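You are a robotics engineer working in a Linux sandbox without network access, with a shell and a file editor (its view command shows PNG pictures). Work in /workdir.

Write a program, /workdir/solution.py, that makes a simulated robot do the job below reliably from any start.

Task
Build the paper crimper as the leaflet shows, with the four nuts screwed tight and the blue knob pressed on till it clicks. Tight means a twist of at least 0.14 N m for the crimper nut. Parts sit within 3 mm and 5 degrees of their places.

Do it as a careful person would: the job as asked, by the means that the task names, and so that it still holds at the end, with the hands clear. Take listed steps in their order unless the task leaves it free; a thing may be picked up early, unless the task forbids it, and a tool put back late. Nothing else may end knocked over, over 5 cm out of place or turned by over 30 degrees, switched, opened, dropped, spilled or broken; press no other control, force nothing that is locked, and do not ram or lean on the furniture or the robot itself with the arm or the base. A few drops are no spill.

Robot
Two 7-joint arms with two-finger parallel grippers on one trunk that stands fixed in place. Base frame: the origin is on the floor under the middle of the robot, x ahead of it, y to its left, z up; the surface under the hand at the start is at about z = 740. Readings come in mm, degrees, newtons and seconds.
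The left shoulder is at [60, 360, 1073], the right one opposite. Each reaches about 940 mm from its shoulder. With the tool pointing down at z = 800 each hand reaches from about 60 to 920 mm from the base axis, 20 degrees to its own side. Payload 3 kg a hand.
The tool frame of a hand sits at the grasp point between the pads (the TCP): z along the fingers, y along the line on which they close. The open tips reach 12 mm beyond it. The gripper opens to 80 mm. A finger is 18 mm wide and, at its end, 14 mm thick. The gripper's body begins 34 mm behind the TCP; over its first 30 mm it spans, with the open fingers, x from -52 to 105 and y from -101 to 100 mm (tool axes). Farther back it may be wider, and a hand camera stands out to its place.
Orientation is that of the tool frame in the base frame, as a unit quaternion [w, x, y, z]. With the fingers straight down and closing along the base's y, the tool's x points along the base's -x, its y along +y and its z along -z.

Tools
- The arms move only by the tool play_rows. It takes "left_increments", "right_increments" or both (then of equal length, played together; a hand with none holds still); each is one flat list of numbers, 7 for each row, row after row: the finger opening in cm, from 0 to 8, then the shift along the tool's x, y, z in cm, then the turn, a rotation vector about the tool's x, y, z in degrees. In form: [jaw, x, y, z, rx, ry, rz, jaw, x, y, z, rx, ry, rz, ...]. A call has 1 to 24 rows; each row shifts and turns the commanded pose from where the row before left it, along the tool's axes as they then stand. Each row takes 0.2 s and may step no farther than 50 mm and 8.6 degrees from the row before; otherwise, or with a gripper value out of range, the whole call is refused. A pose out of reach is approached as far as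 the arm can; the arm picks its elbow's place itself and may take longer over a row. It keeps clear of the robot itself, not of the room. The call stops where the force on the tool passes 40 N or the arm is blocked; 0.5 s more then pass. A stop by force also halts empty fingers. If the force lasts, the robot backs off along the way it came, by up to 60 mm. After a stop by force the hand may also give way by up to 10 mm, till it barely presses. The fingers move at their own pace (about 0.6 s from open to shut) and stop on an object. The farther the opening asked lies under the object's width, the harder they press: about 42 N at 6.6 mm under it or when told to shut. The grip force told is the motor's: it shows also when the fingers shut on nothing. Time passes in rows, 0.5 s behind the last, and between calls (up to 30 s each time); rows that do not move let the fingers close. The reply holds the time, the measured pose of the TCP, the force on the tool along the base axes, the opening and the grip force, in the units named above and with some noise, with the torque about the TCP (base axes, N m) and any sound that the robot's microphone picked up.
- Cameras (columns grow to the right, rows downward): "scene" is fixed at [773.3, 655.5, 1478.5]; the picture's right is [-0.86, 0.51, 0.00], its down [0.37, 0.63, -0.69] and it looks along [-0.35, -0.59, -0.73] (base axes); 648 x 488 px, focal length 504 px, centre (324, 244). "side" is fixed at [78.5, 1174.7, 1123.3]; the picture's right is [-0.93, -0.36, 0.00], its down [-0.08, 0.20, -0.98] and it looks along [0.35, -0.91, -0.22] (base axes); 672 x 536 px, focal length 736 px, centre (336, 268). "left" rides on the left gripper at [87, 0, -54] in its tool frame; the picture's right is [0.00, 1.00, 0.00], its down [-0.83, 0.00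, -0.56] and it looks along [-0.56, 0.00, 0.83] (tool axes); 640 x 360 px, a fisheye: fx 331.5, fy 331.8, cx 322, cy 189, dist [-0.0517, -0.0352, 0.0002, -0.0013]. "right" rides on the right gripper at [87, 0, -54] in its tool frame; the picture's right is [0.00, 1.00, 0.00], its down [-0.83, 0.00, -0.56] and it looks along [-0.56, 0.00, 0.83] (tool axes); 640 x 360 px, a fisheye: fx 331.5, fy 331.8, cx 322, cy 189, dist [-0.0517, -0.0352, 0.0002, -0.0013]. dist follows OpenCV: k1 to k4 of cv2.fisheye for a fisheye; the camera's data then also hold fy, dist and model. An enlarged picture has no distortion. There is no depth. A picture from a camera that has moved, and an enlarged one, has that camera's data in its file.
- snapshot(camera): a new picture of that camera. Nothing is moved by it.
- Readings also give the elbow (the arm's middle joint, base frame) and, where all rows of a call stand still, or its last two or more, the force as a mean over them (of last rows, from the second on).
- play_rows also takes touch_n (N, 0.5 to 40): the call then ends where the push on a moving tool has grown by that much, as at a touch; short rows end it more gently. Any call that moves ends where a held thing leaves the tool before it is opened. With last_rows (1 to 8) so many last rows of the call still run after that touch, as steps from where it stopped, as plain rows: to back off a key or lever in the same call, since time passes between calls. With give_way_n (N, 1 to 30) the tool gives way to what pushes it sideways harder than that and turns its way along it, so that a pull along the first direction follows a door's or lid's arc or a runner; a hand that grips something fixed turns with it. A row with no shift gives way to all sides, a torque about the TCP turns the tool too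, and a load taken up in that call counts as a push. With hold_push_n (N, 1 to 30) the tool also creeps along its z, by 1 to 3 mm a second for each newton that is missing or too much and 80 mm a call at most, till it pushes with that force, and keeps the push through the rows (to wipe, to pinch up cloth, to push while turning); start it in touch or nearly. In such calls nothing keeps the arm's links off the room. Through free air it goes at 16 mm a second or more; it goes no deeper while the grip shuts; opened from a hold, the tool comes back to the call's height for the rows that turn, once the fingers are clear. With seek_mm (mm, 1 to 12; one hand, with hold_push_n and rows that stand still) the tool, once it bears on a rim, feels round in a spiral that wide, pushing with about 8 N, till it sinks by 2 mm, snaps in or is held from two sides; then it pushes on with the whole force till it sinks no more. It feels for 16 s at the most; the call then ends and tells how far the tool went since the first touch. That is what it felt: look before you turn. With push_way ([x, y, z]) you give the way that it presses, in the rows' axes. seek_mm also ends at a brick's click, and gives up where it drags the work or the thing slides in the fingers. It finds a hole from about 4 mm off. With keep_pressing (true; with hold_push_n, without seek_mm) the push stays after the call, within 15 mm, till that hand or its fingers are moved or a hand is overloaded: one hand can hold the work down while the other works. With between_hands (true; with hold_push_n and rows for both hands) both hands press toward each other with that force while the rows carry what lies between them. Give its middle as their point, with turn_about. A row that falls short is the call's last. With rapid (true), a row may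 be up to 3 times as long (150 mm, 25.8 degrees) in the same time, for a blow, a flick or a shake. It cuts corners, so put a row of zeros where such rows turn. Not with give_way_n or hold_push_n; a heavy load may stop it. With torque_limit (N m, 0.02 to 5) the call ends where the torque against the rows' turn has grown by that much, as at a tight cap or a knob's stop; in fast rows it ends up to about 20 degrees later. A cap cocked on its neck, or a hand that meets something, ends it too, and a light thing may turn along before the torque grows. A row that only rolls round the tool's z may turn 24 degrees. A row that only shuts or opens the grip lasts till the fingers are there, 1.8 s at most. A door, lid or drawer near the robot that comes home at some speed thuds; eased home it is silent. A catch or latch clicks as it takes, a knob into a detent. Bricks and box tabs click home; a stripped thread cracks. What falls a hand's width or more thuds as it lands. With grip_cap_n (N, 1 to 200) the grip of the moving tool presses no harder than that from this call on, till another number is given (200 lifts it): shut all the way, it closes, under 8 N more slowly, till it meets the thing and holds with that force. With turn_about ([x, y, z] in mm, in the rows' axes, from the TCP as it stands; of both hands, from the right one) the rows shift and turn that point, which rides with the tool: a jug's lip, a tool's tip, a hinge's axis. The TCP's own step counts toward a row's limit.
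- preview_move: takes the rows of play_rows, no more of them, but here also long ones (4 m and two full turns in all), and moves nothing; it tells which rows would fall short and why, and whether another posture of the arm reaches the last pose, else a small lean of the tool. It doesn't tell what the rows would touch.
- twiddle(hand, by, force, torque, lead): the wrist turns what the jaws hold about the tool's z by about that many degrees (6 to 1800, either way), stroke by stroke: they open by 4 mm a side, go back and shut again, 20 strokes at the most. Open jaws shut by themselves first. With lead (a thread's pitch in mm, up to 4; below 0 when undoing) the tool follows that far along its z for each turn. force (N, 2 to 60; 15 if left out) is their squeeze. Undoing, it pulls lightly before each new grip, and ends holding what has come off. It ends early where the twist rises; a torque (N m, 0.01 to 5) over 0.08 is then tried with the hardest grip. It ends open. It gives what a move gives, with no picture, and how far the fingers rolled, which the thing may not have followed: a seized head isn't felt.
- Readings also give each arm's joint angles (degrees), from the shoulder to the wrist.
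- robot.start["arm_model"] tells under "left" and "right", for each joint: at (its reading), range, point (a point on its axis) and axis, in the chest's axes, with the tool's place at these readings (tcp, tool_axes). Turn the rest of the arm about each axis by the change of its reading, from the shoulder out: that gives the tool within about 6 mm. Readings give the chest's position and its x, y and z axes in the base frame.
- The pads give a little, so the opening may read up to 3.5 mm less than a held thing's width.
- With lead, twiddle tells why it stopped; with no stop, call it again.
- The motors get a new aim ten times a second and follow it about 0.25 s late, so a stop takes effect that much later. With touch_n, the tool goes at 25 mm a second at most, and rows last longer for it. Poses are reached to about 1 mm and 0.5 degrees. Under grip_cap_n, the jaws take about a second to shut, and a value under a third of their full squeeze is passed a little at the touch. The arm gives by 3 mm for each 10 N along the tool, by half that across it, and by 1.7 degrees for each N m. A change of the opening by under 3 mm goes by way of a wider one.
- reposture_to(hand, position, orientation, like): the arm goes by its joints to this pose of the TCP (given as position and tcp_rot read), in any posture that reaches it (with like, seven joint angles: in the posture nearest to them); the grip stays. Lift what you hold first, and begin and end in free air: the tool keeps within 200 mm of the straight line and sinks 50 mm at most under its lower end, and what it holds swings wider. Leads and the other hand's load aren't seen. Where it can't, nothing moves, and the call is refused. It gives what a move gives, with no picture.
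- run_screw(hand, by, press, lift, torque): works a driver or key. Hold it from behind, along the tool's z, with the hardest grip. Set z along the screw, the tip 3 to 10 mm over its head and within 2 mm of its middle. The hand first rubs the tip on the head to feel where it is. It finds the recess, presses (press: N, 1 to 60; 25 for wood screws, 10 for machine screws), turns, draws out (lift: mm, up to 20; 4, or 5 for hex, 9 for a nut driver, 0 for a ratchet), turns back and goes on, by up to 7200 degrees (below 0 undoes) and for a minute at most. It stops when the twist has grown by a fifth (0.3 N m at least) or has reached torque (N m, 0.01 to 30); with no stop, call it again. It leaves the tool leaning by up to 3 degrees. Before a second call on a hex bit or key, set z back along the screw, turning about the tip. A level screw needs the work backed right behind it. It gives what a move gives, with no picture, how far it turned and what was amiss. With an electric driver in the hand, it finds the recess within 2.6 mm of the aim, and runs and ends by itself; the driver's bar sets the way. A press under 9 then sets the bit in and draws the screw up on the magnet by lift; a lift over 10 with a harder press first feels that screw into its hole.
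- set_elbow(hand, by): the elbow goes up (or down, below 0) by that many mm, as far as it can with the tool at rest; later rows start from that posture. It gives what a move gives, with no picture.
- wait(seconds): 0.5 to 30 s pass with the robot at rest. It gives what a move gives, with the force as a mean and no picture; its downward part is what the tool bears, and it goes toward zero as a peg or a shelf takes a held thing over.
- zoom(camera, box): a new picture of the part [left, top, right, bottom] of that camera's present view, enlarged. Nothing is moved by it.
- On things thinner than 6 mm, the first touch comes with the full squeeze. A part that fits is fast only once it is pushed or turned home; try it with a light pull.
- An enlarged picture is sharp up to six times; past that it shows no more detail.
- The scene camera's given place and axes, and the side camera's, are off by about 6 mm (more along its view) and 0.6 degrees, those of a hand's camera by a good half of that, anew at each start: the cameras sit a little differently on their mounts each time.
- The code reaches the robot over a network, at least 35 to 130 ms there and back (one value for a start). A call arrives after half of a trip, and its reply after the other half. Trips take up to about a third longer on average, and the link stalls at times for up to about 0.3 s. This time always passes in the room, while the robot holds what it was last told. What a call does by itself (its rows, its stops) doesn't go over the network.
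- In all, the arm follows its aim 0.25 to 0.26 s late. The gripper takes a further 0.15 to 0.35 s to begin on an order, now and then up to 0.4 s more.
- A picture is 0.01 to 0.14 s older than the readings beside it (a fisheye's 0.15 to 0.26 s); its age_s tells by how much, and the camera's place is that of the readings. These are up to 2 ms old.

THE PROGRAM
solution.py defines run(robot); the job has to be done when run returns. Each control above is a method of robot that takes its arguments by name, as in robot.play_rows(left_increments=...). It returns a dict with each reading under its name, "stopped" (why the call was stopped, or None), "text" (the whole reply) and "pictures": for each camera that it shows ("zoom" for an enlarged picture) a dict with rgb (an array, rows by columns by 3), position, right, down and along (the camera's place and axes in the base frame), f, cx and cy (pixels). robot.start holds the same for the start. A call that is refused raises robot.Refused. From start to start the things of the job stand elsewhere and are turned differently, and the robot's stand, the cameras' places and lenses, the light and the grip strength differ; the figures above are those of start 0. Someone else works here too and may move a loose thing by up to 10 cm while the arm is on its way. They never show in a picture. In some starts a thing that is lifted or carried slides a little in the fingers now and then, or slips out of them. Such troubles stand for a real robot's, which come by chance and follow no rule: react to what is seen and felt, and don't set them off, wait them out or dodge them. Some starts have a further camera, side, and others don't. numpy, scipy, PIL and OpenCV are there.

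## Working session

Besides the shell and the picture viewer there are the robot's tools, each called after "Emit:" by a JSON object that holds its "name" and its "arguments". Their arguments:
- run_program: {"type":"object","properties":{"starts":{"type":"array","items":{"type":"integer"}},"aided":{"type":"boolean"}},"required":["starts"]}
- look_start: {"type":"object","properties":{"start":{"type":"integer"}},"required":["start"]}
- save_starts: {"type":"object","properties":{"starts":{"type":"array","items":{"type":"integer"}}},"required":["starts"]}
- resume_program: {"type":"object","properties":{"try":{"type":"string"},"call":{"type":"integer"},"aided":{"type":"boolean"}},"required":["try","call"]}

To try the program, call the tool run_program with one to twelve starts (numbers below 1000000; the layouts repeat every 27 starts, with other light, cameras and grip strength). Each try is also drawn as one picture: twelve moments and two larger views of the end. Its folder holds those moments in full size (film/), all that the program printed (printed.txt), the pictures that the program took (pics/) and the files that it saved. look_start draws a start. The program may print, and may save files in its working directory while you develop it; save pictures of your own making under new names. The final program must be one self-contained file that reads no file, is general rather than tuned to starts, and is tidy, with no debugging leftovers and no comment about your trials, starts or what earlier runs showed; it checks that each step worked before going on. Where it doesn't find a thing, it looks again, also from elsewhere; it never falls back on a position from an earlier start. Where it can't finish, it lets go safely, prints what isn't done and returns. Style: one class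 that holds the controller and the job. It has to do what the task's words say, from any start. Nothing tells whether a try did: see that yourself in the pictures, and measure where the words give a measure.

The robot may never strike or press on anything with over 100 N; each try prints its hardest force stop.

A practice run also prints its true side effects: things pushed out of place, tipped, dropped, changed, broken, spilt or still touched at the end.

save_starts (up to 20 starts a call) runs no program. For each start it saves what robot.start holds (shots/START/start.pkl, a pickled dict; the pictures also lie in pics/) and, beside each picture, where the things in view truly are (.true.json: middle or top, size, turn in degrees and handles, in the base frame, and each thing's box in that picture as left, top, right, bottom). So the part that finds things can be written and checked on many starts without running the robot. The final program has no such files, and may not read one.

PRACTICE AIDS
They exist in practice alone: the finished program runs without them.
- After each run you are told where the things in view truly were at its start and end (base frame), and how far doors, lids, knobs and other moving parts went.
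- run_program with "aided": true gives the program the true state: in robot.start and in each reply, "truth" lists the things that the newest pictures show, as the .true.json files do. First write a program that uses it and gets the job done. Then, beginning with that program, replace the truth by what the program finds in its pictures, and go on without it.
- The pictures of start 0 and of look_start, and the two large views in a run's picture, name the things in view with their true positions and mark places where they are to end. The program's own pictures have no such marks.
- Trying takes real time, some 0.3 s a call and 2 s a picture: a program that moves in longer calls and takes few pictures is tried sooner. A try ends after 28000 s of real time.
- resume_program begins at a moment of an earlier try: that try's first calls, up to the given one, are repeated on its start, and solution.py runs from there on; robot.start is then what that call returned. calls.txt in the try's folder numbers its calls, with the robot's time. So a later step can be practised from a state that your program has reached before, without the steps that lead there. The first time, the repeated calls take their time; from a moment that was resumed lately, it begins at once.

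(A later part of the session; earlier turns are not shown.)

```bash
cd /workdir && wc -l src/* && cat src/10_head.py src/20_geom.py
```

```text
   78 src/10_head.py
  226 src/20_geom.py
   45 src/30_view.py
  201 src/35_fit.py
  114 src/40_map.py
   48 src/45_grasp.py
  183 src/50_motion.py
  191 src/60_looking.py
  269 src/70_handling.py
   86 src/80_job.py
 1441 total
"""Builds the paper crimper shown on the leaflet.

The hand cameras are calibrated on the four posts. Every part is then found by its colour, measured
by fitting its edges, picked with a grasp that clears everything known, measured again in the
fingers and set in its place under a force guard. A part that lies wrongly or out of reach is first
stood upright on a free spot. Lengths are in mm and angles in degrees; a pose is a 4 x 4 matrix.
"""
from contextlib import suppress
from itertools import islice, product
from types import SimpleNamespace

import cv2
import numpy as np
from numpy.linalg import inv, norm
from scipy.optimize import least_squares
from scipy.spatial.transform import Rotation

HANDS = ("left", "right")
OTHER = {"left": "right", "right": "left"}
SIDE = {"left": 1, "right": -1}

TABLE_Z = 740.0
BOARD_THICKNESS = 9.0
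FINGER_ROOM = 9.0
TOUCH = 4.0
# Twists on a nut in N m: where it counts as run down, the least that is accepted, and the aim.
SNUG_TWIST, LEAST_TWIST, FULL_TWIST = 0.12, 0.17, 0.24

# The crimper's frame lies on the board under the middle of the base: x away from its front, y to the left.
PLATE_TOP = 14.0
POST_TOP = 98.0
TIGHT_NUT_Z = 88.5
POST_X, POST_Y = 25.0, 62.0
POSTS = [(x, y) for y in (POST_Y, -POST_Y) for x in (POST_X, -POST_X)]
# The board bears forks and pegs (x, y, half length, half width, height), and a wall stands to its right.
FIXTURES = ([(x, y, 14.5, 6.5, 19) for x in (-40, -110) for y in (-174, -297)]
            + [(75, y, 2.5, 2.5, 10) for y in (164, 216, 268, 320)] + [(55, -200, 4.5, 4.5, 11)])
WALL_Y = -610.0

# A bearing's frame has x along its length and z up; round parts have z along their axis.
LOWER, MIDDLE, CAP = "lower bearing", "middle bearing", "bearing cap"
DRIVE, TOP, NUT, KNOB = "drive roller", "top roller", "nut", "knob"
BASE, BOARD, LEAFLET = "base", "board", "leaflet"
BEARINGS, ROLLERS = (LOWER, MIDDLE, CAP), (DRIVE, TOP)
HALF = {LOWER: (35, 8, 12), MIDDLE: (35, 8, 13.5), CAP: (35, 8, 8), NUT: (11, 11, 7.5),
        KNOB: (20.5, 20.5, 15.5), DRIVE: (13, 13, 52), TOP: (13, 13, 52)}
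BEVEL = 0.15
NOTCHED_FACES = {LOWER: (1,), MIDDLE: (1, -1), CAP: (-1,)}
ROUND_OUTLINE = {NUT: [(7, -7.5), (10.5, -2.5), (10.5, 7.5)], KNOB: [(10, -15.5), (20, -0.5), (20, 15.5)],
                 DRIVE: [(13, -52), (13, 52)], TOP: [(13, -52), (13, 52)]}
FOOTPRINT = {LOWER: (35, 9), MIDDLE: (35, 9), CAP: (35, 9), NUT: (10, 10), KNOB: (19, 19),
             DRIVE: (48, 12), TOP: (48, 12)}
# Where round parts are held: the height on the axis, how far the TCP stays behind that, and the width.
ROUND_GRIP = {NUT: (2.5, 5, 21.5), KNOB: (8, 4, 40), DRIVE: (0, 2, 26), TOP: (0, 2, 26)}
SHAFT_ENDS = {DRIVE: (-100.3, 74.3), TOP: (-74.3, 74.3)}

# Log red, green and blue are mixed into brightness, redness and yellowness.
FEATURE_MIX = np.float32([[1 / 3, 1, 0.5], [1 / 3, -1, 0.5], [1 / 3, 0, -1]])
FAINT_EDGE = 0.02
# How much brightness counts beside colour for the edges of a thing.
SHADING = {LOWER: 1.0, MIDDLE: 0.3, CAP: 0.3, NUT: 0.1, KNOB: 0.3, DRIVE: 0.3, TOP: 0.3, BASE: 1.0}
# The least score at which a part counts as seen in its seat.
SEEN = {LOWER: 0.48, MIDDLE: 0.48, CAP: 0.48, NUT: 0.38, KNOB: 0.4, DRIVE: 0.33, TOP: 0.33}
SEARCH_STAGES = ((1, 5), (0.6, 5), (0.4, 5), (0.25, 2), (0.15, 2))

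# The heights at which a hand may cross the table, each with a bow toward the robot.
CROSSINGS = ((0, 0), (840, 0), (870, 0), (900, 0), (940, 0), (900, 10), (940, 20), (1000, 10), (1050, 0))
AWKWARD = 1.3

SURVEY_STOPS = (("right", 680, -280), ("right", 360, -280), ("left", 680, 380), ("left", 360, 380),
                ("left", 360, 60), ("left", 680, 60))
SURVEY_SHIFTS = ((0, 0), (-50, 90), (40, -90))
# Distance, twist, swing and sideways shift of the poses from which a camera is calibrated.
CALIBRATION_STOPS = ((240, 0, (0, 0, 0), 80), (240, 0, (0, 0, 0), -80), (190, 70, (0, 0, 0), 0),
                     (190, 0, (25, 0, 0), 0), (190, 0, (-25, 0, 0), 0), (190, -70, (0, 0, 0), 0),
                     (170, 0, (0, -12, 0), 0))


# ---------------------------------------------------------------- poses and boxes

def pose(rotation=None, position=(0, 0, 0)):
    matrix = np.eye(4)
    if rotation is not None:
        matrix[:3, :3] = rotation
    matrix[:3, 3] = position
    return matrix


def shift(x=0.0, y=0.0, z=0.0):
    return pose(None, (x, y, z))


def turn(x=0.0, y=0.0, z=0.0):
    """The pose that turns by this rotation vector."""
    return pose(cv2.Rodrigues(np.radians([float(x), float(y), float(z)]))[0])


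def rotation_vector(matrix):
    return Rotation.from_matrix(matrix[..., :3, :3]).as_rotvec(degrees=True)


def apply(matrix, points):
    return np.asarray(points, float) @ matrix[:3, :3].T + matrix[:3, 3]


def unit(vector):
    return vector / np.maximum(norm(vector, axis=-1, keepdims=True), 1e-9)


def lean_of(axes):
    """The angle between directions and straight up."""
    return np.degrees(np.arccos(np.clip(axes[..., 2], -1, 1)))


def apart(first, second):
    """The level distance between two poses."""
    return norm(first[:2, 3] - second[:2, 3])


def raised(matrix, height):
    return shift(z=max(0, height - matrix[2, 3])) @ matrix


def heading(matrix):
    return np.degrees(np.arctan2(matrix[1, 0], matrix[0, 0]))


def level_pose(matrix, height):
    return shift(*matrix[:2, 3], height) @ turn(z=heading(matrix))


X, Y, Z = np.eye(3)
SHOULDER = np.array([60.0, 360.0, 1073.0])
BENDING = [0, 1, 3, 4, 5, 6]
DOWN = pose(np.diag([-1.0, 1.0, -1.0]))
MOUNT = pose(np.array([[0, -0.8270, -0.5622], [1, 0, 0], [0, -0.5622, 0.8270]]), (87, 0, -54.3))


def tool_pose(position, twist=0.0, swing=(0, 0, 0)):
    """A tool that points down, is twisted about the vertical and then swung aside."""
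    return shift(*position) @ turn(*swing) @ turn(z=twist) @ DOWN


def azimuth(hand, position):
    """The direction in which a place lies from a shoulder."""
    away = position - SHOULDER * (1, SIDE[hand], 1)
    return np.degrees(np.arctan2(away[..., 1], away[..., 0]))


def wrist_of(hand, tools):
    """Roughly where the wrist is at tool poses, counted from the shoulder, and how far it is bent and wound."""
    along = tools[..., :3, 2]
    flange = tools[..., :3, 3] - 207 * along - SHOULDER * (1, SIDE[hand], 1)
    forearm = unit(unit(flange) - 0.8 * Z)
    hinge = np.cross(forearm, along) + 0.3 * unit(np.cross(Z, flange))
    roll = np.degrees(np.arctan2((hinge * tools[..., :3, 0]).sum(-1), (hinge * tools[..., :3, 1]).sum(-1)))
    bend = np.degrees(np.arccos(np.clip((forearm * along).sum(-1), -1, 1)))
    return flange - 88 * unit(np.cross(along, hinge)), bend, (45 * SIDE[hand] - roll + 180) % 360 - 180


def strain(hand, tools):
    """A quick guess of how awkward tool poses are for an arm: about 0 where they are easy, over 1 where too hard."""
    wrist, bend, winding = wrist_of(hand, tools)
    stretch, cramp = (norm(wrist, axis=-1) - 420) / 300, (420 - norm(wrist[..., :2], axis=-1)) / 220
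    return np.max([stretch, cramp, (58 - bend) / 45, abs(winding) / 155], axis=0) ** 4


def arm_poses(arm, postures):
    """The tool poses of an arm at some postures, with a point on each joint's axis and that axis."""
    frames, lines = shift(z=SHOULDER[2]), []
    for point, axis, angles in zip(arm["point"], arm["axis"], np.subtract(postures, arm["at"]).T):
        link = np.tile(np.eye(4), (len(angles), 1, 1))
        link[:, :3, :3] = Rotation.from_rotvec(np.outer(angles, axis), degrees=True).as_matrix()
        link[:, :3, 3] = point - link[:, :3, :3] @ point
        frames = frames @ link
        lines.append((frames @ np.r_[point, 1], frames @ np.r_[axis, 0]))
    points, axes = np.transpose(lines, (1, 2, 0, 3))[..., :3]
    return frames @ pose(np.transpose(arm["tool_axes"]), arm["tcp"]), points, axes


def solve_arm(arm, tool, postures):
    """Bends postures till they give a tool pose, each with its own swivel of the elbow; tells how awkward they are."""
    postures, (low, high) = np.array(postures, float), np.transpose(arm["range"])
    for _ in range(25):
        tools, points, axes = arm_poses(arm, postures)
        miss = np.c_[(tool[:3, 3] - tools[:, :3, 3]) / 300, np.radians(rotation_vector(tool @ inv(tools)))]
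        rates = np.dstack([np.cross(axes, tools[:, None, :3, 3] - points) / 300, axes])[:, BENDING].transpose(0, 2, 1)
        change = np.degrees(np.linalg.pinv(rates, 0.01) @ miss[..., None])[..., 0]
        postures[:, BENDING] += change / np.maximum(1, abs(change).max(1, keepdims=True) / 20)
        if abs(change).max() < 0.01:
            break
    room = np.minimum(postures - low, high - postures).min(1)
    agility = np.linalg.svd(rates, compute_uv=False)[:, -1]
    awkwardness = (0.12 / agility) ** 2 + 5 / np.maximum(room, 1e-3) + abs(postures[:, 2]) / 150
    return postures, np.where((norm(miss, axis=1) < 0.002) & (postures[:, 5] > 0), awkwardness, np.inf)


def line(start, end, step, step_angle=8.4):
    """Poses in even steps along a straight line."""
    way, rotation = (end - start)[:3, 3], rotation_vector(inv(start) @ end)
    count = int(np.ceil(max(norm(way) / step, norm(rotation) / step_angle) - 1e-6))
    return [shift(*way * part) @ start @ turn(*rotation * part) for part in np.linspace(0, 1, count + 1)[1:]]


def sweep(arm, first, last, bow):
    """Postures a row apart from one to another; on the way the upper arm leans back by so many degrees."""
    parts = np.linspace(0, 1, 300)
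    postures = first + np.outer(parts, last - first)
    postures[:, 1] -= bow * np.sin(np.pi * parts)
    tools = arm_poses(arm, postures)[0]
    steps = inv(tools[:-1]) @ tools[1:]
    rows = np.r_[0, np.cumsum(np.maximum(norm(steps[:, :3, 3], axis=1) / 42, norm(rotation_vector(steps), axis=1) / 7.5))]
    return postures[np.searchsorted(rows, np.linspace(0, rows[-1], int(rows[-1]) + 2))]


def facing(point, distance, twist=0.0, swing=(0, 0, 0), ahead=34.0):
    """The tool pose whose camera sees a point from that far, so many degrees ahead of the tool's axis."""
    sight = MOUNT[:3, 3] + distance * np.array([-np.sin(np.radians(ahead)), 0, np.cos(np.radians(ahead))])
    return tool_pose(point, twist, swing) @ shift(*-sight)


def box(frame, low, high):
    """A box as a 4 x 4 array: its pose, with the half sizes in the last row."""
    low, high = np.array(low, float), np.array(high, float)
    result = frame @ shift(*(low + high) / 2)
    result[3, :3] = np.abs(high - low) / 2
    return result


def moved(frame, boxes):
    result = np.array(boxes).reshape(-1, 4, 4)
    result[:, :3] = frame[:3, :3] @ result[:, :3]
    result[:, :3, 3] += frame[:3, 3]
    return result


def column(frame, boxes):
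    """Boxes at a pose and on their way straight down to it."""
    return np.concatenate([moved(shift(z=height) @ frame, boxes) for height in range(0, 120, 20)])


def corners(boxes):
    signs = np.array(list(product((-1, 1), repeat=3)))
    return np.array([(signs * b[3, :3]) @ b[:3, :3].T + b[:3, 3] for b in boxes])


def clearance(first, second):
    """The least gap between two sets of boxes, by separating axes; below 0 where they overlap."""
    first, second = np.asarray(first), np.asarray(second)
    if not len(first) or not len(second):
        return np.inf
    spans = [np.einsum("nij,nj->ni", np.abs(b[:, :3, :3]), b[:, 3, :3]) for b in (first, second)]
    apart = first[:, None, :3, 3] - second[None, :, :3, 3]
    rough = (np.abs(apart) - spans[0][:, None] - spans[1][None]).max(2)
    i, j = np.nonzero(rough < 25)
    if not len(i):
        return rough.min()
    a, b = first[i, :3, :3].transpose(0, 2, 1), second[j, :3, :3].transpose(0, 2, 1)
    axes = unit(np.concatenate([a, b, np.cross(a[:, :, None], b[:, None]).reshape(-1, 9, 3)], 1))
    gaps = np.abs(axes @ apart[i, j, :, None])[..., 0]
    for frames, halves in ((a, first[i, 3, :3]), (b, second[j, 3, :3])):
        gaps -= (np.abs(axes @ frames.transpose(0, 2, 1)) * halves[:, None]).sum(2)
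    gaps[norm(axes, axis=2) < 0.5] = -np.inf
    return min(gaps.max(1).min(), 25)


HAND_BODY = [box(np.eye(4), (-21, -102, -60), (21, 102, -34)),
             box(np.eye(4), (-31, -104, -125), (31, 102, -60)),
             box(np.eye(4), (-53, -17, -85), (-28, 17, -44)),
             box(MOUNT, (-13, -14, -28), (13, 14, 0)),
             box(np.eye(4), (30, -6, -100), (80, 6, -68)),
             box(np.eye(4), (-44, -92, -150), (44, 92, -108)),
             box(np.eye(4), (-46, -46, -270), (46, 46, -108))]

# The leaflet's frame lies on the table under the middle of its lower edge.
LEAFLET_SLOPE = turn(y=-65)
LEAFLET_FACE = [box(LEAFLET_SLOPE, (10, -220, -2), (300, 220, 0))]
LEAFLET_BODY = [box(LEAFLET_SLOPE, (0, -214, -20), (296, 214, 4)), box(np.eye(4), (80, -214, 0), (196, 214, 170))]


def finger_boxes(gap):
    return [box(np.eye(4), (-width, side * gap / 2, back), (width, side * (gap / 2 + thickness), front))
            for side in (1, -1) for width, thickness, back, front in
            ((9, 15, -9, 12), (10, 20, -14, -5), (10.5, 25, -34, -14))]


def hand_boxes(gap):
    return HAND_BODY + finger_boxes(gap)


def part_boxes(kind):
    half = np.array(HALF[kind], float)
    boxes = [box(np.eye(4), -half, half)]
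    if kind in ROLLERS:
        boxes.append(box(np.eye(4), (-5, -5, SHAFT_ENDS[kind][0]), (5, 5, SHAFT_ENDS[kind][1])))
    return boxes


def lowest_point(kind, frame):
    """The height of the lowest point of a part in this pose."""
    up, half = frame[2, :3], HALF[kind]
    if kind in BEARINGS:
        return frame[2, 3] - np.abs(up) @ half
    return frame[2, 3] + min(z * up[2] - radius * norm(up[:2]) for radius, z in ROUND_OUTLINE[kind])
```

```bash
cd /workdir && cat src/30_view.py src/35_fit.py
```

```text
# ---------------------------------------------------------------- pictures

def to_pixels(lens, points):
    """Where points, given in the camera's axes, lie in its picture."""
    flat, depth = points[..., :2], np.maximum(points[..., 2:], 1)
    if "dist" not in lens:
        return flat / depth * lens["f"] + (lens["cx"] - 0.5, lens["cy"] - 0.5)
    angle = np.arctan2(norm(flat, axis=-1, keepdims=True), depth)
    angle = angle * np.polyval([*lens["dist"][::-1], 1], angle ** 2)
    return unit(flat) * angle * (lens["f"], lens["fy"]) + (lens["cx"] - 0.5, lens["cy"] - 0.5)


def camera_of(picture):
    axes = np.stack([picture["right"], picture["down"], picture["along"]], 1)
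    return pose(Rotation.from_matrix(axes).as_matrix(), picture["position"])


def make_view(picture, tool, mount, grain=1.0, shading=1.0):
    """A picture made ready for measuring, shrunk by its grain."""
    rgb = cv2.resize(picture["rgb"], None, fx=1 / grain, fy=1 / grain, interpolation=cv2.INTER_AREA)
    lens = {key: picture[key] / grain for key in ("f", "fy", "cx", "cy") if key in picture}
    mask = np.ones(rgb.shape[:2], np.float32)
    if "dist" in picture:
        lens["dist"] = picture["dist"]
        rows, columns = np.indices(mask.shape)
        mask[np.hypot(columns - lens["cx"], rows - lens["cy"]) > 0.9 * lens["f"]] = 0
    features = np.log(cv2.GaussianBlur(np.float32(rgb), (0, 0), 0.7) + 15) @ (FEATURE_MIX * np.float32([shading, 1, 1]))
    dy, dx = np.gradient(features, axis=(0, 1))
    field = np.dstack([(dx * dx - dy * dy).sum(2), 2 * (dx * dy).sum(2)])
    field /= (dx * dx + dy * dy).sum(2, keepdims=True) + FAINT_EDGE ** 2
    fields = {blur: cv2.GaussianBlur(field, (0, 0), blur + 0.6) * (1 + blur / 4) for blur in (0, 2, 5)}
    return SimpleNamespace(tool=tool, camera=tool @ mount, lens=lens, features=features, fields=fields,
                           open=cv2.erode(mask, np.ones((5, 5)), borderValue=0))


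def without(view, boxes):
    """The view with these boxes masked out."""
    mask = np.ones_like(view.open)
    for points in corners(boxes):
        between = points[:, None, None] + np.linspace(0, 0.5, 3)[:, None] * (points[:, None] - points[:, None, None])
        pixels = to_pixels(view.lens, apply(inv(view.camera), between.reshape(-1, 3)))
        cv2.fillConvexPoly(mask, cv2.convexHull(np.int32(np.clip(pixels, -9000, 9000))), 0)
    return SimpleNamespace(**{**vars(view), "open": view.open * cv2.erode(mask, np.ones((5, 5)))})


# ---------------------------------------------------------------- edge models
# An edge sample is a 5 x 3 array: its point, its direction, the normals of the two faces that meet
# there and, for the outline of a cylinder, the signed radius by which it stands off the axis.

def straight(start, end, *faces, radius=0.0, spacing=3.5):
    start, end = np.array(start, float), np.array(end, float)
    count = max(2, round(norm(end - start) / spacing))
    return [(start + (end - start) * (i + 0.5) / count, unit(end - start), faces[0], faces[-1], (radius, 0, 0))
            for i in range(count)]


def ring(centre, radius, face, count, side=None, turns=1.0, first=X, lobes=0.0):
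    """Samples of a circle on a face. It is seen from one more side too: from outside, unless another is given."""
    def point(angle):
        outward = np.cos(angle) * first + np.sin(angle) * np.cross(face, first)
        return centre + outward * (radius + lobes * np.cos(12 * angle)), outward

    return [(point(a)[0], unit(point(a + 0.01)[0] - point(a - 0.01)[0]), face,
             point(a)[1] if side is None else side, 0 * X) for a in 2 * np.pi * turns * (np.arange(count) + 0.5) / count]


def flanks(start, end, radius, spacing=3.5):
    return [edge for side in (1, -1) for edge in straight(start, end, 0 * X, radius=side * radius, spacing=spacing)]


def rectangle(x, y, z, spacing):
    return [edge for side in (1, -1) for edge in
            straight((side * x, -y, z), (side * x, y, z), Z, spacing=spacing)
            + straight((-x, side * y, z), (x, side * y, z), Z, spacing=spacing)]


def bearing_edges(kind):
    (length, width, height), edges = np.subtract(HALF[kind], BEVEL), []
    for a, b in product((1, -1), repeat=2):
        face, notched = b * HALF[kind][2], b in NOTCHED_FACES[kind]
        edges += straight((a * length, b * width, -height), (a * length, b * width, height), a * X, b * Y)
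        edges += straight((a * length, -width, b * height), (a * length, width, b * height), a * X, b * Z)
        edges += ring(np.array([a * POST_X, 0, face]), 3.65, b * Z, 14, side=b * Z)
        for end in (1, -1):
            edges += straight((end * 5.5 * notched, a * width, b * height), (end * length, a * width, b * height),
                              a * Y, b * Z, spacing=5)
        if notched:
            edges += straight((a * 5.5, -width, face), (a * 5.5, width, face), b * Z, spacing=2.5)
            edges += ring(np.array([0, a * width, face]), 5.5, a * Y, 10, side=b * Z, turns=0.5, first=a * b * X)
    return edges


def roller_edges(kind):
    def collar(z, radius, count):
        return [(point, along, outward, outward, 0 * X) for point, along, _, outward, _ in ring(z * Z, radius, Z, count)]

    edges = collar(43, 12.9, 40) + flanks(-51 * Z, 51 * Z, 13.4, spacing=10)
    for end, tip in zip((-1, 1), SHAFT_ENDS[kind]):
        edges += ring(53.3 * end * Z, 12.9, end * Z, 40) + collar(53.4 * end, 5, 24)
        edges += flanks(55 * end * Z, (tip - 2 * end) * Z, 5, spacing=2.5) + ring(tip * Z, 4.6, end * Z, 18)
    return edges


def base_edges():
    edges = rectangle(47.6, 81.6, PLATE_TOP - 0.4, 9)
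    for x, y in POSTS:
        edges += ring(np.array([x, y, POST_TOP]), 2.05, Z, 12, side=Z)
        edges += flanks((x, y, POST_TOP - 16), (x, y, POST_TOP - 1.5), 2.93, spacing=2.5)
    return edges


def edge_model(edges, discs=()):
    """Edge samples, and the discs (radius, z) that hide what lies behind them."""
    return SimpleNamespace(edges=np.array(edges, np.float32).transpose(1, 0, 2), discs=discs)


MODELS = {kind: edge_model(bearing_edges(kind)) for kind in BEARINGS}
MODELS.update({kind: edge_model(roller_edges(kind), [(12, 53.3), (12, -53.3)]) for kind in ROLLERS})
MODELS[NUT] = edge_model(
    ring(7.5 * Z, 10.95, Z, 44) + ring(-2.5 * Z, 10.95, -Z, 32) + ring(-7.5 * Z, 7, -Z, 24)
    + ring(7.5 * Z, 3.15, Z, 20, side=Z) + ring(-7.5 * Z, 3.15, -Z, 20, side=-Z)
    + flanks(-2.5 * Z, 7.5 * Z, 11, spacing=1.5) + flanks(-7.5 * Z, -2.5 * Z, 7, spacing=1.2), [(11, -2.5)])
MODELS[KNOB] = edge_model(
    ring(15.5 * Z, 19.9, Z, 72, lobes=0.7) + ring(-0.5 * Z, 19.9, -Z, 72, lobes=0.7) + ring(-15.5 * Z, 10, -Z, 32)
    + flanks(-15.5 * Z, -0.5 * Z, 10, spacing=1.5) + flanks(-0.5 * Z, 15.5 * Z, 20.3, spacing=1.5), [(20.5, -0.5)])
MODELS[BASE] = edge_model(base_edges())
MODELS[BOARD] = edge_model(rectangle(160, 370, 0, 12))
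MODELS[LEAFLET] = edge_model([edge for y in (210, -210) for edge in
                              straight((0, y, 0), (124, y, 265), LEAFLET_SLOPE[:3, 2], spacing=6)])


# ---------------------------------------------------------------- fitting a model to pictures

def sample(image, pixels, border=cv2.BORDER_CONSTANT):
    return cv2.remap(image, np.float32(pixels), None, cv2.INTER_LINEAR, borderMode=border)


def outline(model, view, frames):
    """For each pose and edge sample: its pixel, the direction across the edge there, and whether it shows."""
    points, directions, first, second, radii = model.edges
    into = (inv(view.camera) @ frames).astype(np.float32)
    rotations, offsets = into[:, :3, :3].transpose(0, 2, 1), into[:, None, :3, 3]
    sight = -offsets @ into[:, :3, :3] - points
    points = points + radii[:, :1] * unit(np.cross(directions, sight))
    facing_us = np.maximum((first * sight).sum(2), (second * sight).sum(2)) > 0.08 * norm(offsets, axis=2)
    shows = facing_us | (radii[:, 0] != 0)
    for radius, z in model.discs:
        along = (z - points[..., 2:]) / (sight[..., 2:] + 1e-6)
        shows &= (along[..., 0] < 0.002) | (norm((points + along * sight)[..., :2], axis=2) > radius)
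    pixels = to_pixels(view.lens, points @ rotations + offsets)
    ahead = to_pixels(view.lens, (points + directions) @ rotations + offsets) - pixels
    return pixels, unit(ahead[..., ::-1] * (1, -1)), shows & (sample(view.open, pixels) > 0.9)


def agreement(field, pixels, across):
    """How well the picture's edges run the model's way at these pixels, up to about 1."""
    values = sample(field, pixels)
    return values[..., 0] * (across[..., 0] ** 2 - across[..., 1] ** 2) + 2 * values[..., 1] * across.prod(-1)


def nearest_edges(view, pixels, across, reach):
    """How far across its own direction each sample finds an edge in the picture, and how clear that is."""
    steps = np.arange(-reach - 1, reach + 1.1, 0.5)
    line = pixels[:, None] + steps[:, None] * across[:, None]
    profile = sum(sample(view.features, line + aside * across[:, None, ::-1] * (1, -1), cv2.BORDER_REPLICATE)
                  for aside in (-1.3, 0, 1.3)) / 3
    slope = norm(profile[:, 2:] - profile[:, :-2], axis=2)
    before, here, after = slope[:, :-2], slope[:, 1:-1], slope[:, 2:]
    distance = steps[2:-2] + np.clip(0.25 * (before - after) / np.minimum(before - 2 * here + after, -1e-6), -0.5, 0.5)
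    merit = np.where((here >= before) & (here > after), np.sqrt(here) * np.exp(-(distance / reach) ** 2), 0)
    best = np.arange(len(pixels)), merit.argmax(1)
    return distance[best], (merit[best] > 0) * here[best] ** 2 / (here[best] ** 2 + FAINT_EDGE ** 2)


def fit(kind, views, guess, spread, axes=np.eye(4), search=True):
    """The pose near a guess at which a model meets the edges in the pictures.

    The spread tells how far the guess may be off: three shifts and three turns, in the given axes.
    The score is the share of the model's edges that were met; the evidence compares one model with another.
    """
    model, spread, random = MODELS[kind], np.array(spread, float), np.random.default_rng(0)
    pivot = pose(axes[:3, :3], guess[:3, 3])
    expected = 0.8 * sum(outline(model, view, guess[None])[2].sum() for view in views)

    def frames(changes):
        steps = np.tile(np.eye(4), (len(changes), 1, 1))
        steps[:, :3, :3] = Rotation.from_rotvec(changes[:, 3:] * spread[3:], degrees=True).as_matrix()
        steps[:, :3, 3] = changes[:, :3] * spread[:3]
        return pivot @ steps @ inv(pivot) @ guess

    def rate(changes, blur):
        total = count = 0
        for view in views:
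            pixels, across, shows = outline(sparse, view, frames(changes))
            total = total + (agreement(view.fields[blur], pixels, across) * shows).sum(1)
            count = count + shows.sum(1)
        return total / (np.maximum(count, expected / 2) + 5) - 0.002 * (changes ** 2).sum(1)

    def refine(change):
        for reach in (5, 4, 3, 2.5, 2, 2):
            slopes, misses, weights = [], [], []
            for view in views:
                pixels, across, shows = outline(model, view, frames(change + np.r_[[np.zeros(6)], 0.01 * np.eye(6)]))
                if shows[0].any():
                    pixels, across = pixels[:, shows[0]], across[0, shows[0]]
                    miss, clear = nearest_edges(view, pixels[0], across, reach)
                    aligned = agreement(view.fields[0], pixels[:1] + miss[:, None] * across, across)[0] > 0
                    slopes += list(((pixels[1:] - pixels[0]) * across).sum(2).T / 0.01)
                    misses += list(miss)
                    weights += list(clear * aligned / (1 + (2 * miss / reach) ** 2) ** 2)
            if len(misses) < 10:
                return SimpleNamespace(frame=guess, score=0.0, evidence=-np.inf)
            weighted = np.array(slopes).T * weights / 4
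            change = change + np.linalg.solve(weighted @ slopes + np.eye(6), weighted @ misses - change)
        met, count = np.sum(weights), max(len(weights), expected)
        return SimpleNamespace(frame=frames(change[None])[0], score=met / count,
                               evidence=met - 0.3 * count - change @ change / 4)

    best, sparse = np.zeros((1, 6)), SimpleNamespace(edges=model.edges[:, ::2], discs=model.discs)
    starts = [best[0]]
    for scatter, blur in SEARCH_STAGES if search else ():
        changes = np.r_[best, best[random.integers(len(best), size=200)] + scatter * random.normal(size=(200, 6))]
        best = changes[np.argsort(-rate(changes, blur))[:10]]
        starts = [starts[0], best[0]]
    return max(map(refine, starts), key=lambda found: found.evidence)


def calibrated(fits, base):
    """The camera mount and the base pose that best explain fits of the base from several tool poses."""
    marks = np.array([(x * grow, y * grow, z) for x, y in POSTS for grow, z in ((1, POST_TOP), (1.4, PLATE_TOP))])
    sights = [unit(apply(inv(found.view.camera) @ found.frame, marks)) for found in fits]

    def unpack(values):
        return MOUNT @ shift(*values[:3]) @ turn(*values[3:6]), base @ shift(*values[6:9]) @ turn(z=values[9])

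    def misses(values):
        mount, frame = unpack(values)
        expected = [unit(apply(inv(found.view.tool @ mount) @ frame, marks)) for found in fits]
        return np.r_[1000 * np.ravel(np.subtract(expected, sights)), values / (4, 4, 6, 0.6, 0.6, 0.6, 20, 20, 10, 5)]

    solution = least_squares(misses, np.zeros(10), loss="soft_l1")
    if np.median(abs(solution.fun)) > 2:
        raise RuntimeError("the pictures of the base do not agree")
    return unpack(solution.x)
```

```bash
cd /workdir && cat src/60_looking.py
```

```text
    # ------------------------------------------------------------ looking

    def picture(self, hand, points=None):
        """A picture from a hand's camera, enlarged to the region that holds these points."""
        if points is not None:
            lens = self.robot.start["pictures"][hand]
            pixels = to_pixels(lens, apply(inv(self.tool(hand) @ self.mount[hand]), points))
            size, side = np.array(lens["rgb"].shape[1::-1]), max(np.ptp(pixels, axis=0).max(), 60)
            if side <= size.min():
                corner = np.clip((pixels.min(0) + pixels.max(0) - side) / 2, 0, size - side)
                return self.robot.zoom(camera=hand, box=[int(v) for v in (*corner, *corner + side)])["pictures"]["zoom"]
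        return self.robot.snapshot(camera=hand)["pictures"][hand]

    def view_of(self, hand, picture, grain=1.0, shading=1.0):
        tool = pose((camera_of(picture) @ inv(MOUNT))[:3, :3], self.tool(hand)[:3, 3])
        view = make_view(picture, tool, self.mount[hand], grain, shading)
        return without(view, moved(tool, finger_boxes(self.gap(hand))))

    def close_views(self, hand, kind, points):
        """A coarse and a fine view of a thing that lies among these points."""
        picture = self.picture(hand, points)
        detail = picture["f"] / norm(np.mean(points, 0) - picture["position"])
        return [self.view_of(hand, picture, max(1, detail / wanted), SHADING[kind])
                for wanted in (2.3 if kind == NUT else 1.5, 4)]

    def measure(self, hand, kind, guess, spread, axes=np.eye(4), hidden=()):
        """Fits a thing near a guess from where the hand stands, first coarsely and then finely."""
        margin = (2 * max(spread[:3]) + 3) * np.r_[np.eye(3), -np.eye(3)]
        points = (apply(guess, MODELS[kind].edges[0])[:, None] + margin).reshape(-1, 3)
        coarse, fine = (without(view, hidden) for view in self.close_views(hand, kind, points))
        found = fit(kind, [coarse], guess, spread, axes)
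        found.frame, found.view = fit(kind, [fine], found.frame, spread, axes, search=False).frame, fine
        return found

    def measure_base(self, hand):
        """Measures where the base stands now, for it slides easily."""
        guess, fits = level_pose(self.base, self.level[hand]), []
        for spread in (2, 8, 20):
            fits.append(self.measure(hand, BASE, guess, (spread, spread, 0.2, 0.05, 0.05, spread / 2),
                                     hidden=moved(self.tool(hand), self.load(hand))))
            if fits[-1].score > 0.4:
                break
        found = max(fits, key=lambda option: option.score)
        if found.score < 0.26:
            raise RuntimeError("the base is not where it was")
        self.base = level_pose(found.frame, self.level[hand])

    def measure_held(self):
        """Measures how the part sits in the fingers, where it may have slid."""
        held, tool, fits = self.held, self.tool(self.held.hand), []
        self.check_grip()
        for spread in (1, 4):
            fits.append(self.measure(held.hand, held.kind, tool @ held.part,
                                     (2 * spread, 0.3, spread, 0.4, 2.5 * spread, 0.4), tool))
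            if fits[0].score > 0.65:
                break
        found = fits[-1] if fits[-1].score > fits[0].score + 0.06 else fits[0]
        if found.score < 0.3:
            raise RuntimeError(f"the {held.kind} has turned in the fingers")
        held.part = inv(found.view.tool) @ found.frame

    def height_in(self, hand, seat):
        """How far a part is seen short of its seat. If no look shows it, the seat counts as empty again."""
        spread = (*0.7 + 3 * abs(seat.way), 1, 10 if seat.kind == KNOB else 1, 1)
        for twist in (None, 0, 50, -50):
            if twist is not None:
                middle = apply(self.base, seat.frame[:3, 3])
                self.travel(hand, facing(middle, 200, azimuth(hand, middle) + twist))
                self.measure_base(hand)
            for height in np.arange(2, min(seat.engaged, 30) + 8, 8):
                found = self.measure(hand, seat.kind, self.base @ shift(*-height * seat.way) @ seat.frame, spread, self.base)
                miss = (seat.frame - inv(self.base) @ found.frame)[:3, 3]
                if found.score > SEEN[seat.kind] and miss @ seat.way > -4 and norm(np.cross(miss, seat.way)) < 4:
                    return miss @ seat.way
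        seat.filled = False
        raise RuntimeError(f"the {seat.kind} is not seen in its place")

    def calibrate(self, hand):
        """Finds out how a camera sits on its hand by looking at the base from all round."""
        middle, fits = apply(self.base, (0, 0, POST_TOP)), []
        ahead = azimuth(hand, middle)
        for distance, twist, swing, aside in CALIBRATION_STOPS:
            stop = facing(middle, distance, ahead + twist, apply(turn(z=ahead), swing), 27) @ shift(y=aside)
            if self.reaches(hand, stop):
                self.travel(hand, stop)
                fits.append(self.measure(hand, BASE, self.base, (6, 6, 5, 0.5, 0.5, 2)))
        fits = [found for found in fits if found.score > 0.5]
        if len(fits) < 4:
            raise RuntimeError(f"the {hand} camera has too few good views of the base")
        self.mount[hand], base = calibrated(fits, self.base)
        correction = shift(*(base - self.base)[:3, 3])
        self.base, self.board, self.leaflet = base, correction @ self.board, correction @ self.leaflet
        self.level[hand] = base[2, 3]

    # ------------------------------------------------------------ finding

    def survey(self):
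        """Looks over the whole table, each time from other places, and notes where everything is."""
        dx, dy = SURVEY_SHIFTS[self.surveys % len(SURVEY_SHIFTS)]
        self.surveys, views = self.surveys + 1, []
        for hand, x, y in SURVEY_STOPS:
            self.opening[hand] = 80
            distance, swing = (440, 0) if x > 500 else (400, 25)
            self.travel(hand, facing((x + dx, y + dy, TABLE_Z + 10), distance, swing=(0, swing, 0)))
            views.append(self.view_of(hand, self.picture(hand)))
        level = np.mean(list(self.level.values()) or TABLE_Z + BOARD_THICKNESS)
        guesses = [shift(*greenest_place(views)[:2], level) @ turn(z=angle) @ shift(y=aside)
                   for angle, aside in ((0, 0), (0, 25), (0, -25), (15, 0), (-15, 0))]
        guesses += [] if self.base is None else [self.base]
        found = max((fit(BASE, views, guess, (10, 10, 0.5, 0.05, 0.05, 5)) for guess in guesses),
                    key=lambda option: option.score)
        if found.score < 0.3:
            raise RuntimeError("the base was not found")
        self.base = level_pose(found.frame, level)
        self.board = fit(BOARD, views, self.base, (12, 12, 0.1, 0.01, 0.01, 2)).frame
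        self.leaflet = fit(LEAFLET, views, self.board @ shift(165, 0, -BOARD_THICKNESS), (1, 40, 0.1, 0.01, 0.3, 1.5)).frame
        self.sightings = []
        for view in views:
            self.note(view)

    def note(self, view):
        """Spots parts in a view. They replace earlier sightings where it sees well, and are returned."""
        features, steepness = from_above(without(view, self.crimper() + list(moved(self.leaflet, LEAFLET_FACE))))
        wood = (self.off_board(MAP) < -10) & (abs(apply(inv(self.board), MAP)[..., 1]) > 125) & (steepness > 0.5)
        if wood.sum() < 300:
            return []
        masks = colour_masks(features, np.median(features[wood], 0))
        fresh = [sighting for kind in self.missing_kinds() for sighting in spot(kind, masks[kind] * (steepness > 0.6))]
        well_seen = cv2.erode(np.float32(steepness), np.ones((35, 35))) > 0.8
        self.sightings = fresh + [old for old in self.sightings if not well_seen[map_cell(old.frame)]]
        return fresh

    def misses_at(self, sighting):
        return sum(kind == sighting.kind and apart(frame, sighting.frame) < 25 for kind, frame in self.dead_ends)

    def promise(self, sighting):
        """How likely a sighting is to be a part: less so far from the board, above all toward the robot."""
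        far_off = max(0, self.off_board(sighting.frame[:3, 3]) - 40)
        toward_robot = sighting.frame[0, 3] < self.board[0, 3] - 200
        return sighting.score - far_off / (50 if toward_robot else 250) - 0.3 * self.misses_at(sighting)

    def viewpoints(self, point, span, skip):
        """A hand and two poses side by side from which it sees a place; the best ones may be skipped."""
        options, things, crimper = [], self.fixed_things(), self.crimper()
        for hand, twist, (ahead, swing) in product(HANDS, (0, 45, -45, 90, -90), ((26, 0), (38, 0), (38, 20))):
            tool = facing(point, 205 + span / 2, twist, turn(z=twist)[:3, 1] * swing, ahead)
            pair = sorted((tool @ shift(y=side * 45) for side in (1, -1)), key=lambda stop: apart(stop, self.tool(hand)))
            sight = [box(shift(*place), (-12, -12, -6), (12, 12, 6))
                     for stop in pair for place in np.linspace(point, (stop @ MOUNT)[:3, 3], 12)[1:]]
            cost = (strain(hand, np.array(pair)).max() + abs(point[1] - SHOULDER[1] * SIDE[hand]) / 500
                    + abs(twist) / 200 + (ahead + swing) / 100 + (clearance(sight, crimper) < 0))
            options.append((cost, hand, pair))
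        for _, hand, pair in sorted(options, key=lambda option: option[0])[2 * skip:]:
            if all(clearance(moved(stop, HAND_BODY), things) > 20 for stop in pair) and self.reaches(hand, *pair):
                return hand, pair
        return None, []

    def inspect(self, sighting):
        """The pose of the part at a sighting, from two close looks, or None if there is none."""
        kind, patch, eye, views = sighting.kind, sighting.frame, None, []
        span = max(HALF[kind]) + 18 + 20 * (kind in ROLLERS)
        hand, stops = self.viewpoints(patch[:3, 3], span, self.misses_at(sighting))
        for stop in stops:
            self.opening[hand] = 80
            self.travel(hand, stop)
            near = [fresh for fresh in self.note(self.view_of(hand, self.picture(hand)))
                    if fresh.kind == kind and apart(fresh.frame, sighting.frame) < 30]
            if near:
                patch, eye = max(near, key=lambda fresh: fresh.score).frame, apply(self.tool(hand), MOUNT[:3, 3])
            views.append(self.close_views(hand, kind, apply(patch, span * np.r_[np.eye(3), -np.eye(3)]))[0])
        if eye is None:
            return None
        sunk = np.clip(self.off_board(patch[:3, 3]) / 30 + 0.5, 0, 1)
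        on_plate = all(abs((inv(self.base) @ patch)[:2, 3]) < (48, 82))
        ground = self.board[2, 3] - sunk * BOARD_THICKNESS + on_plate * PLATE_TOP
        return lying_pose(kind, views, patch, unit(patch[:3, 3] - eye), ground)

    def find(self, kind):
        """The pose of a loose part of this kind."""
        for least in (0.55, 0.4, 0.25):
            for _ in range(5):
                best = max((one for one in self.sightings if one.kind == kind), key=self.promise, default=None)
                if best is None or self.promise(best) < least:
                    break
                frame = self.inspect(best)
                if frame is not None:
                    return frame
                self.dead_ends.append((kind, best.frame))
            self.survey()
        raise RuntimeError(f"no {kind} was found")
```

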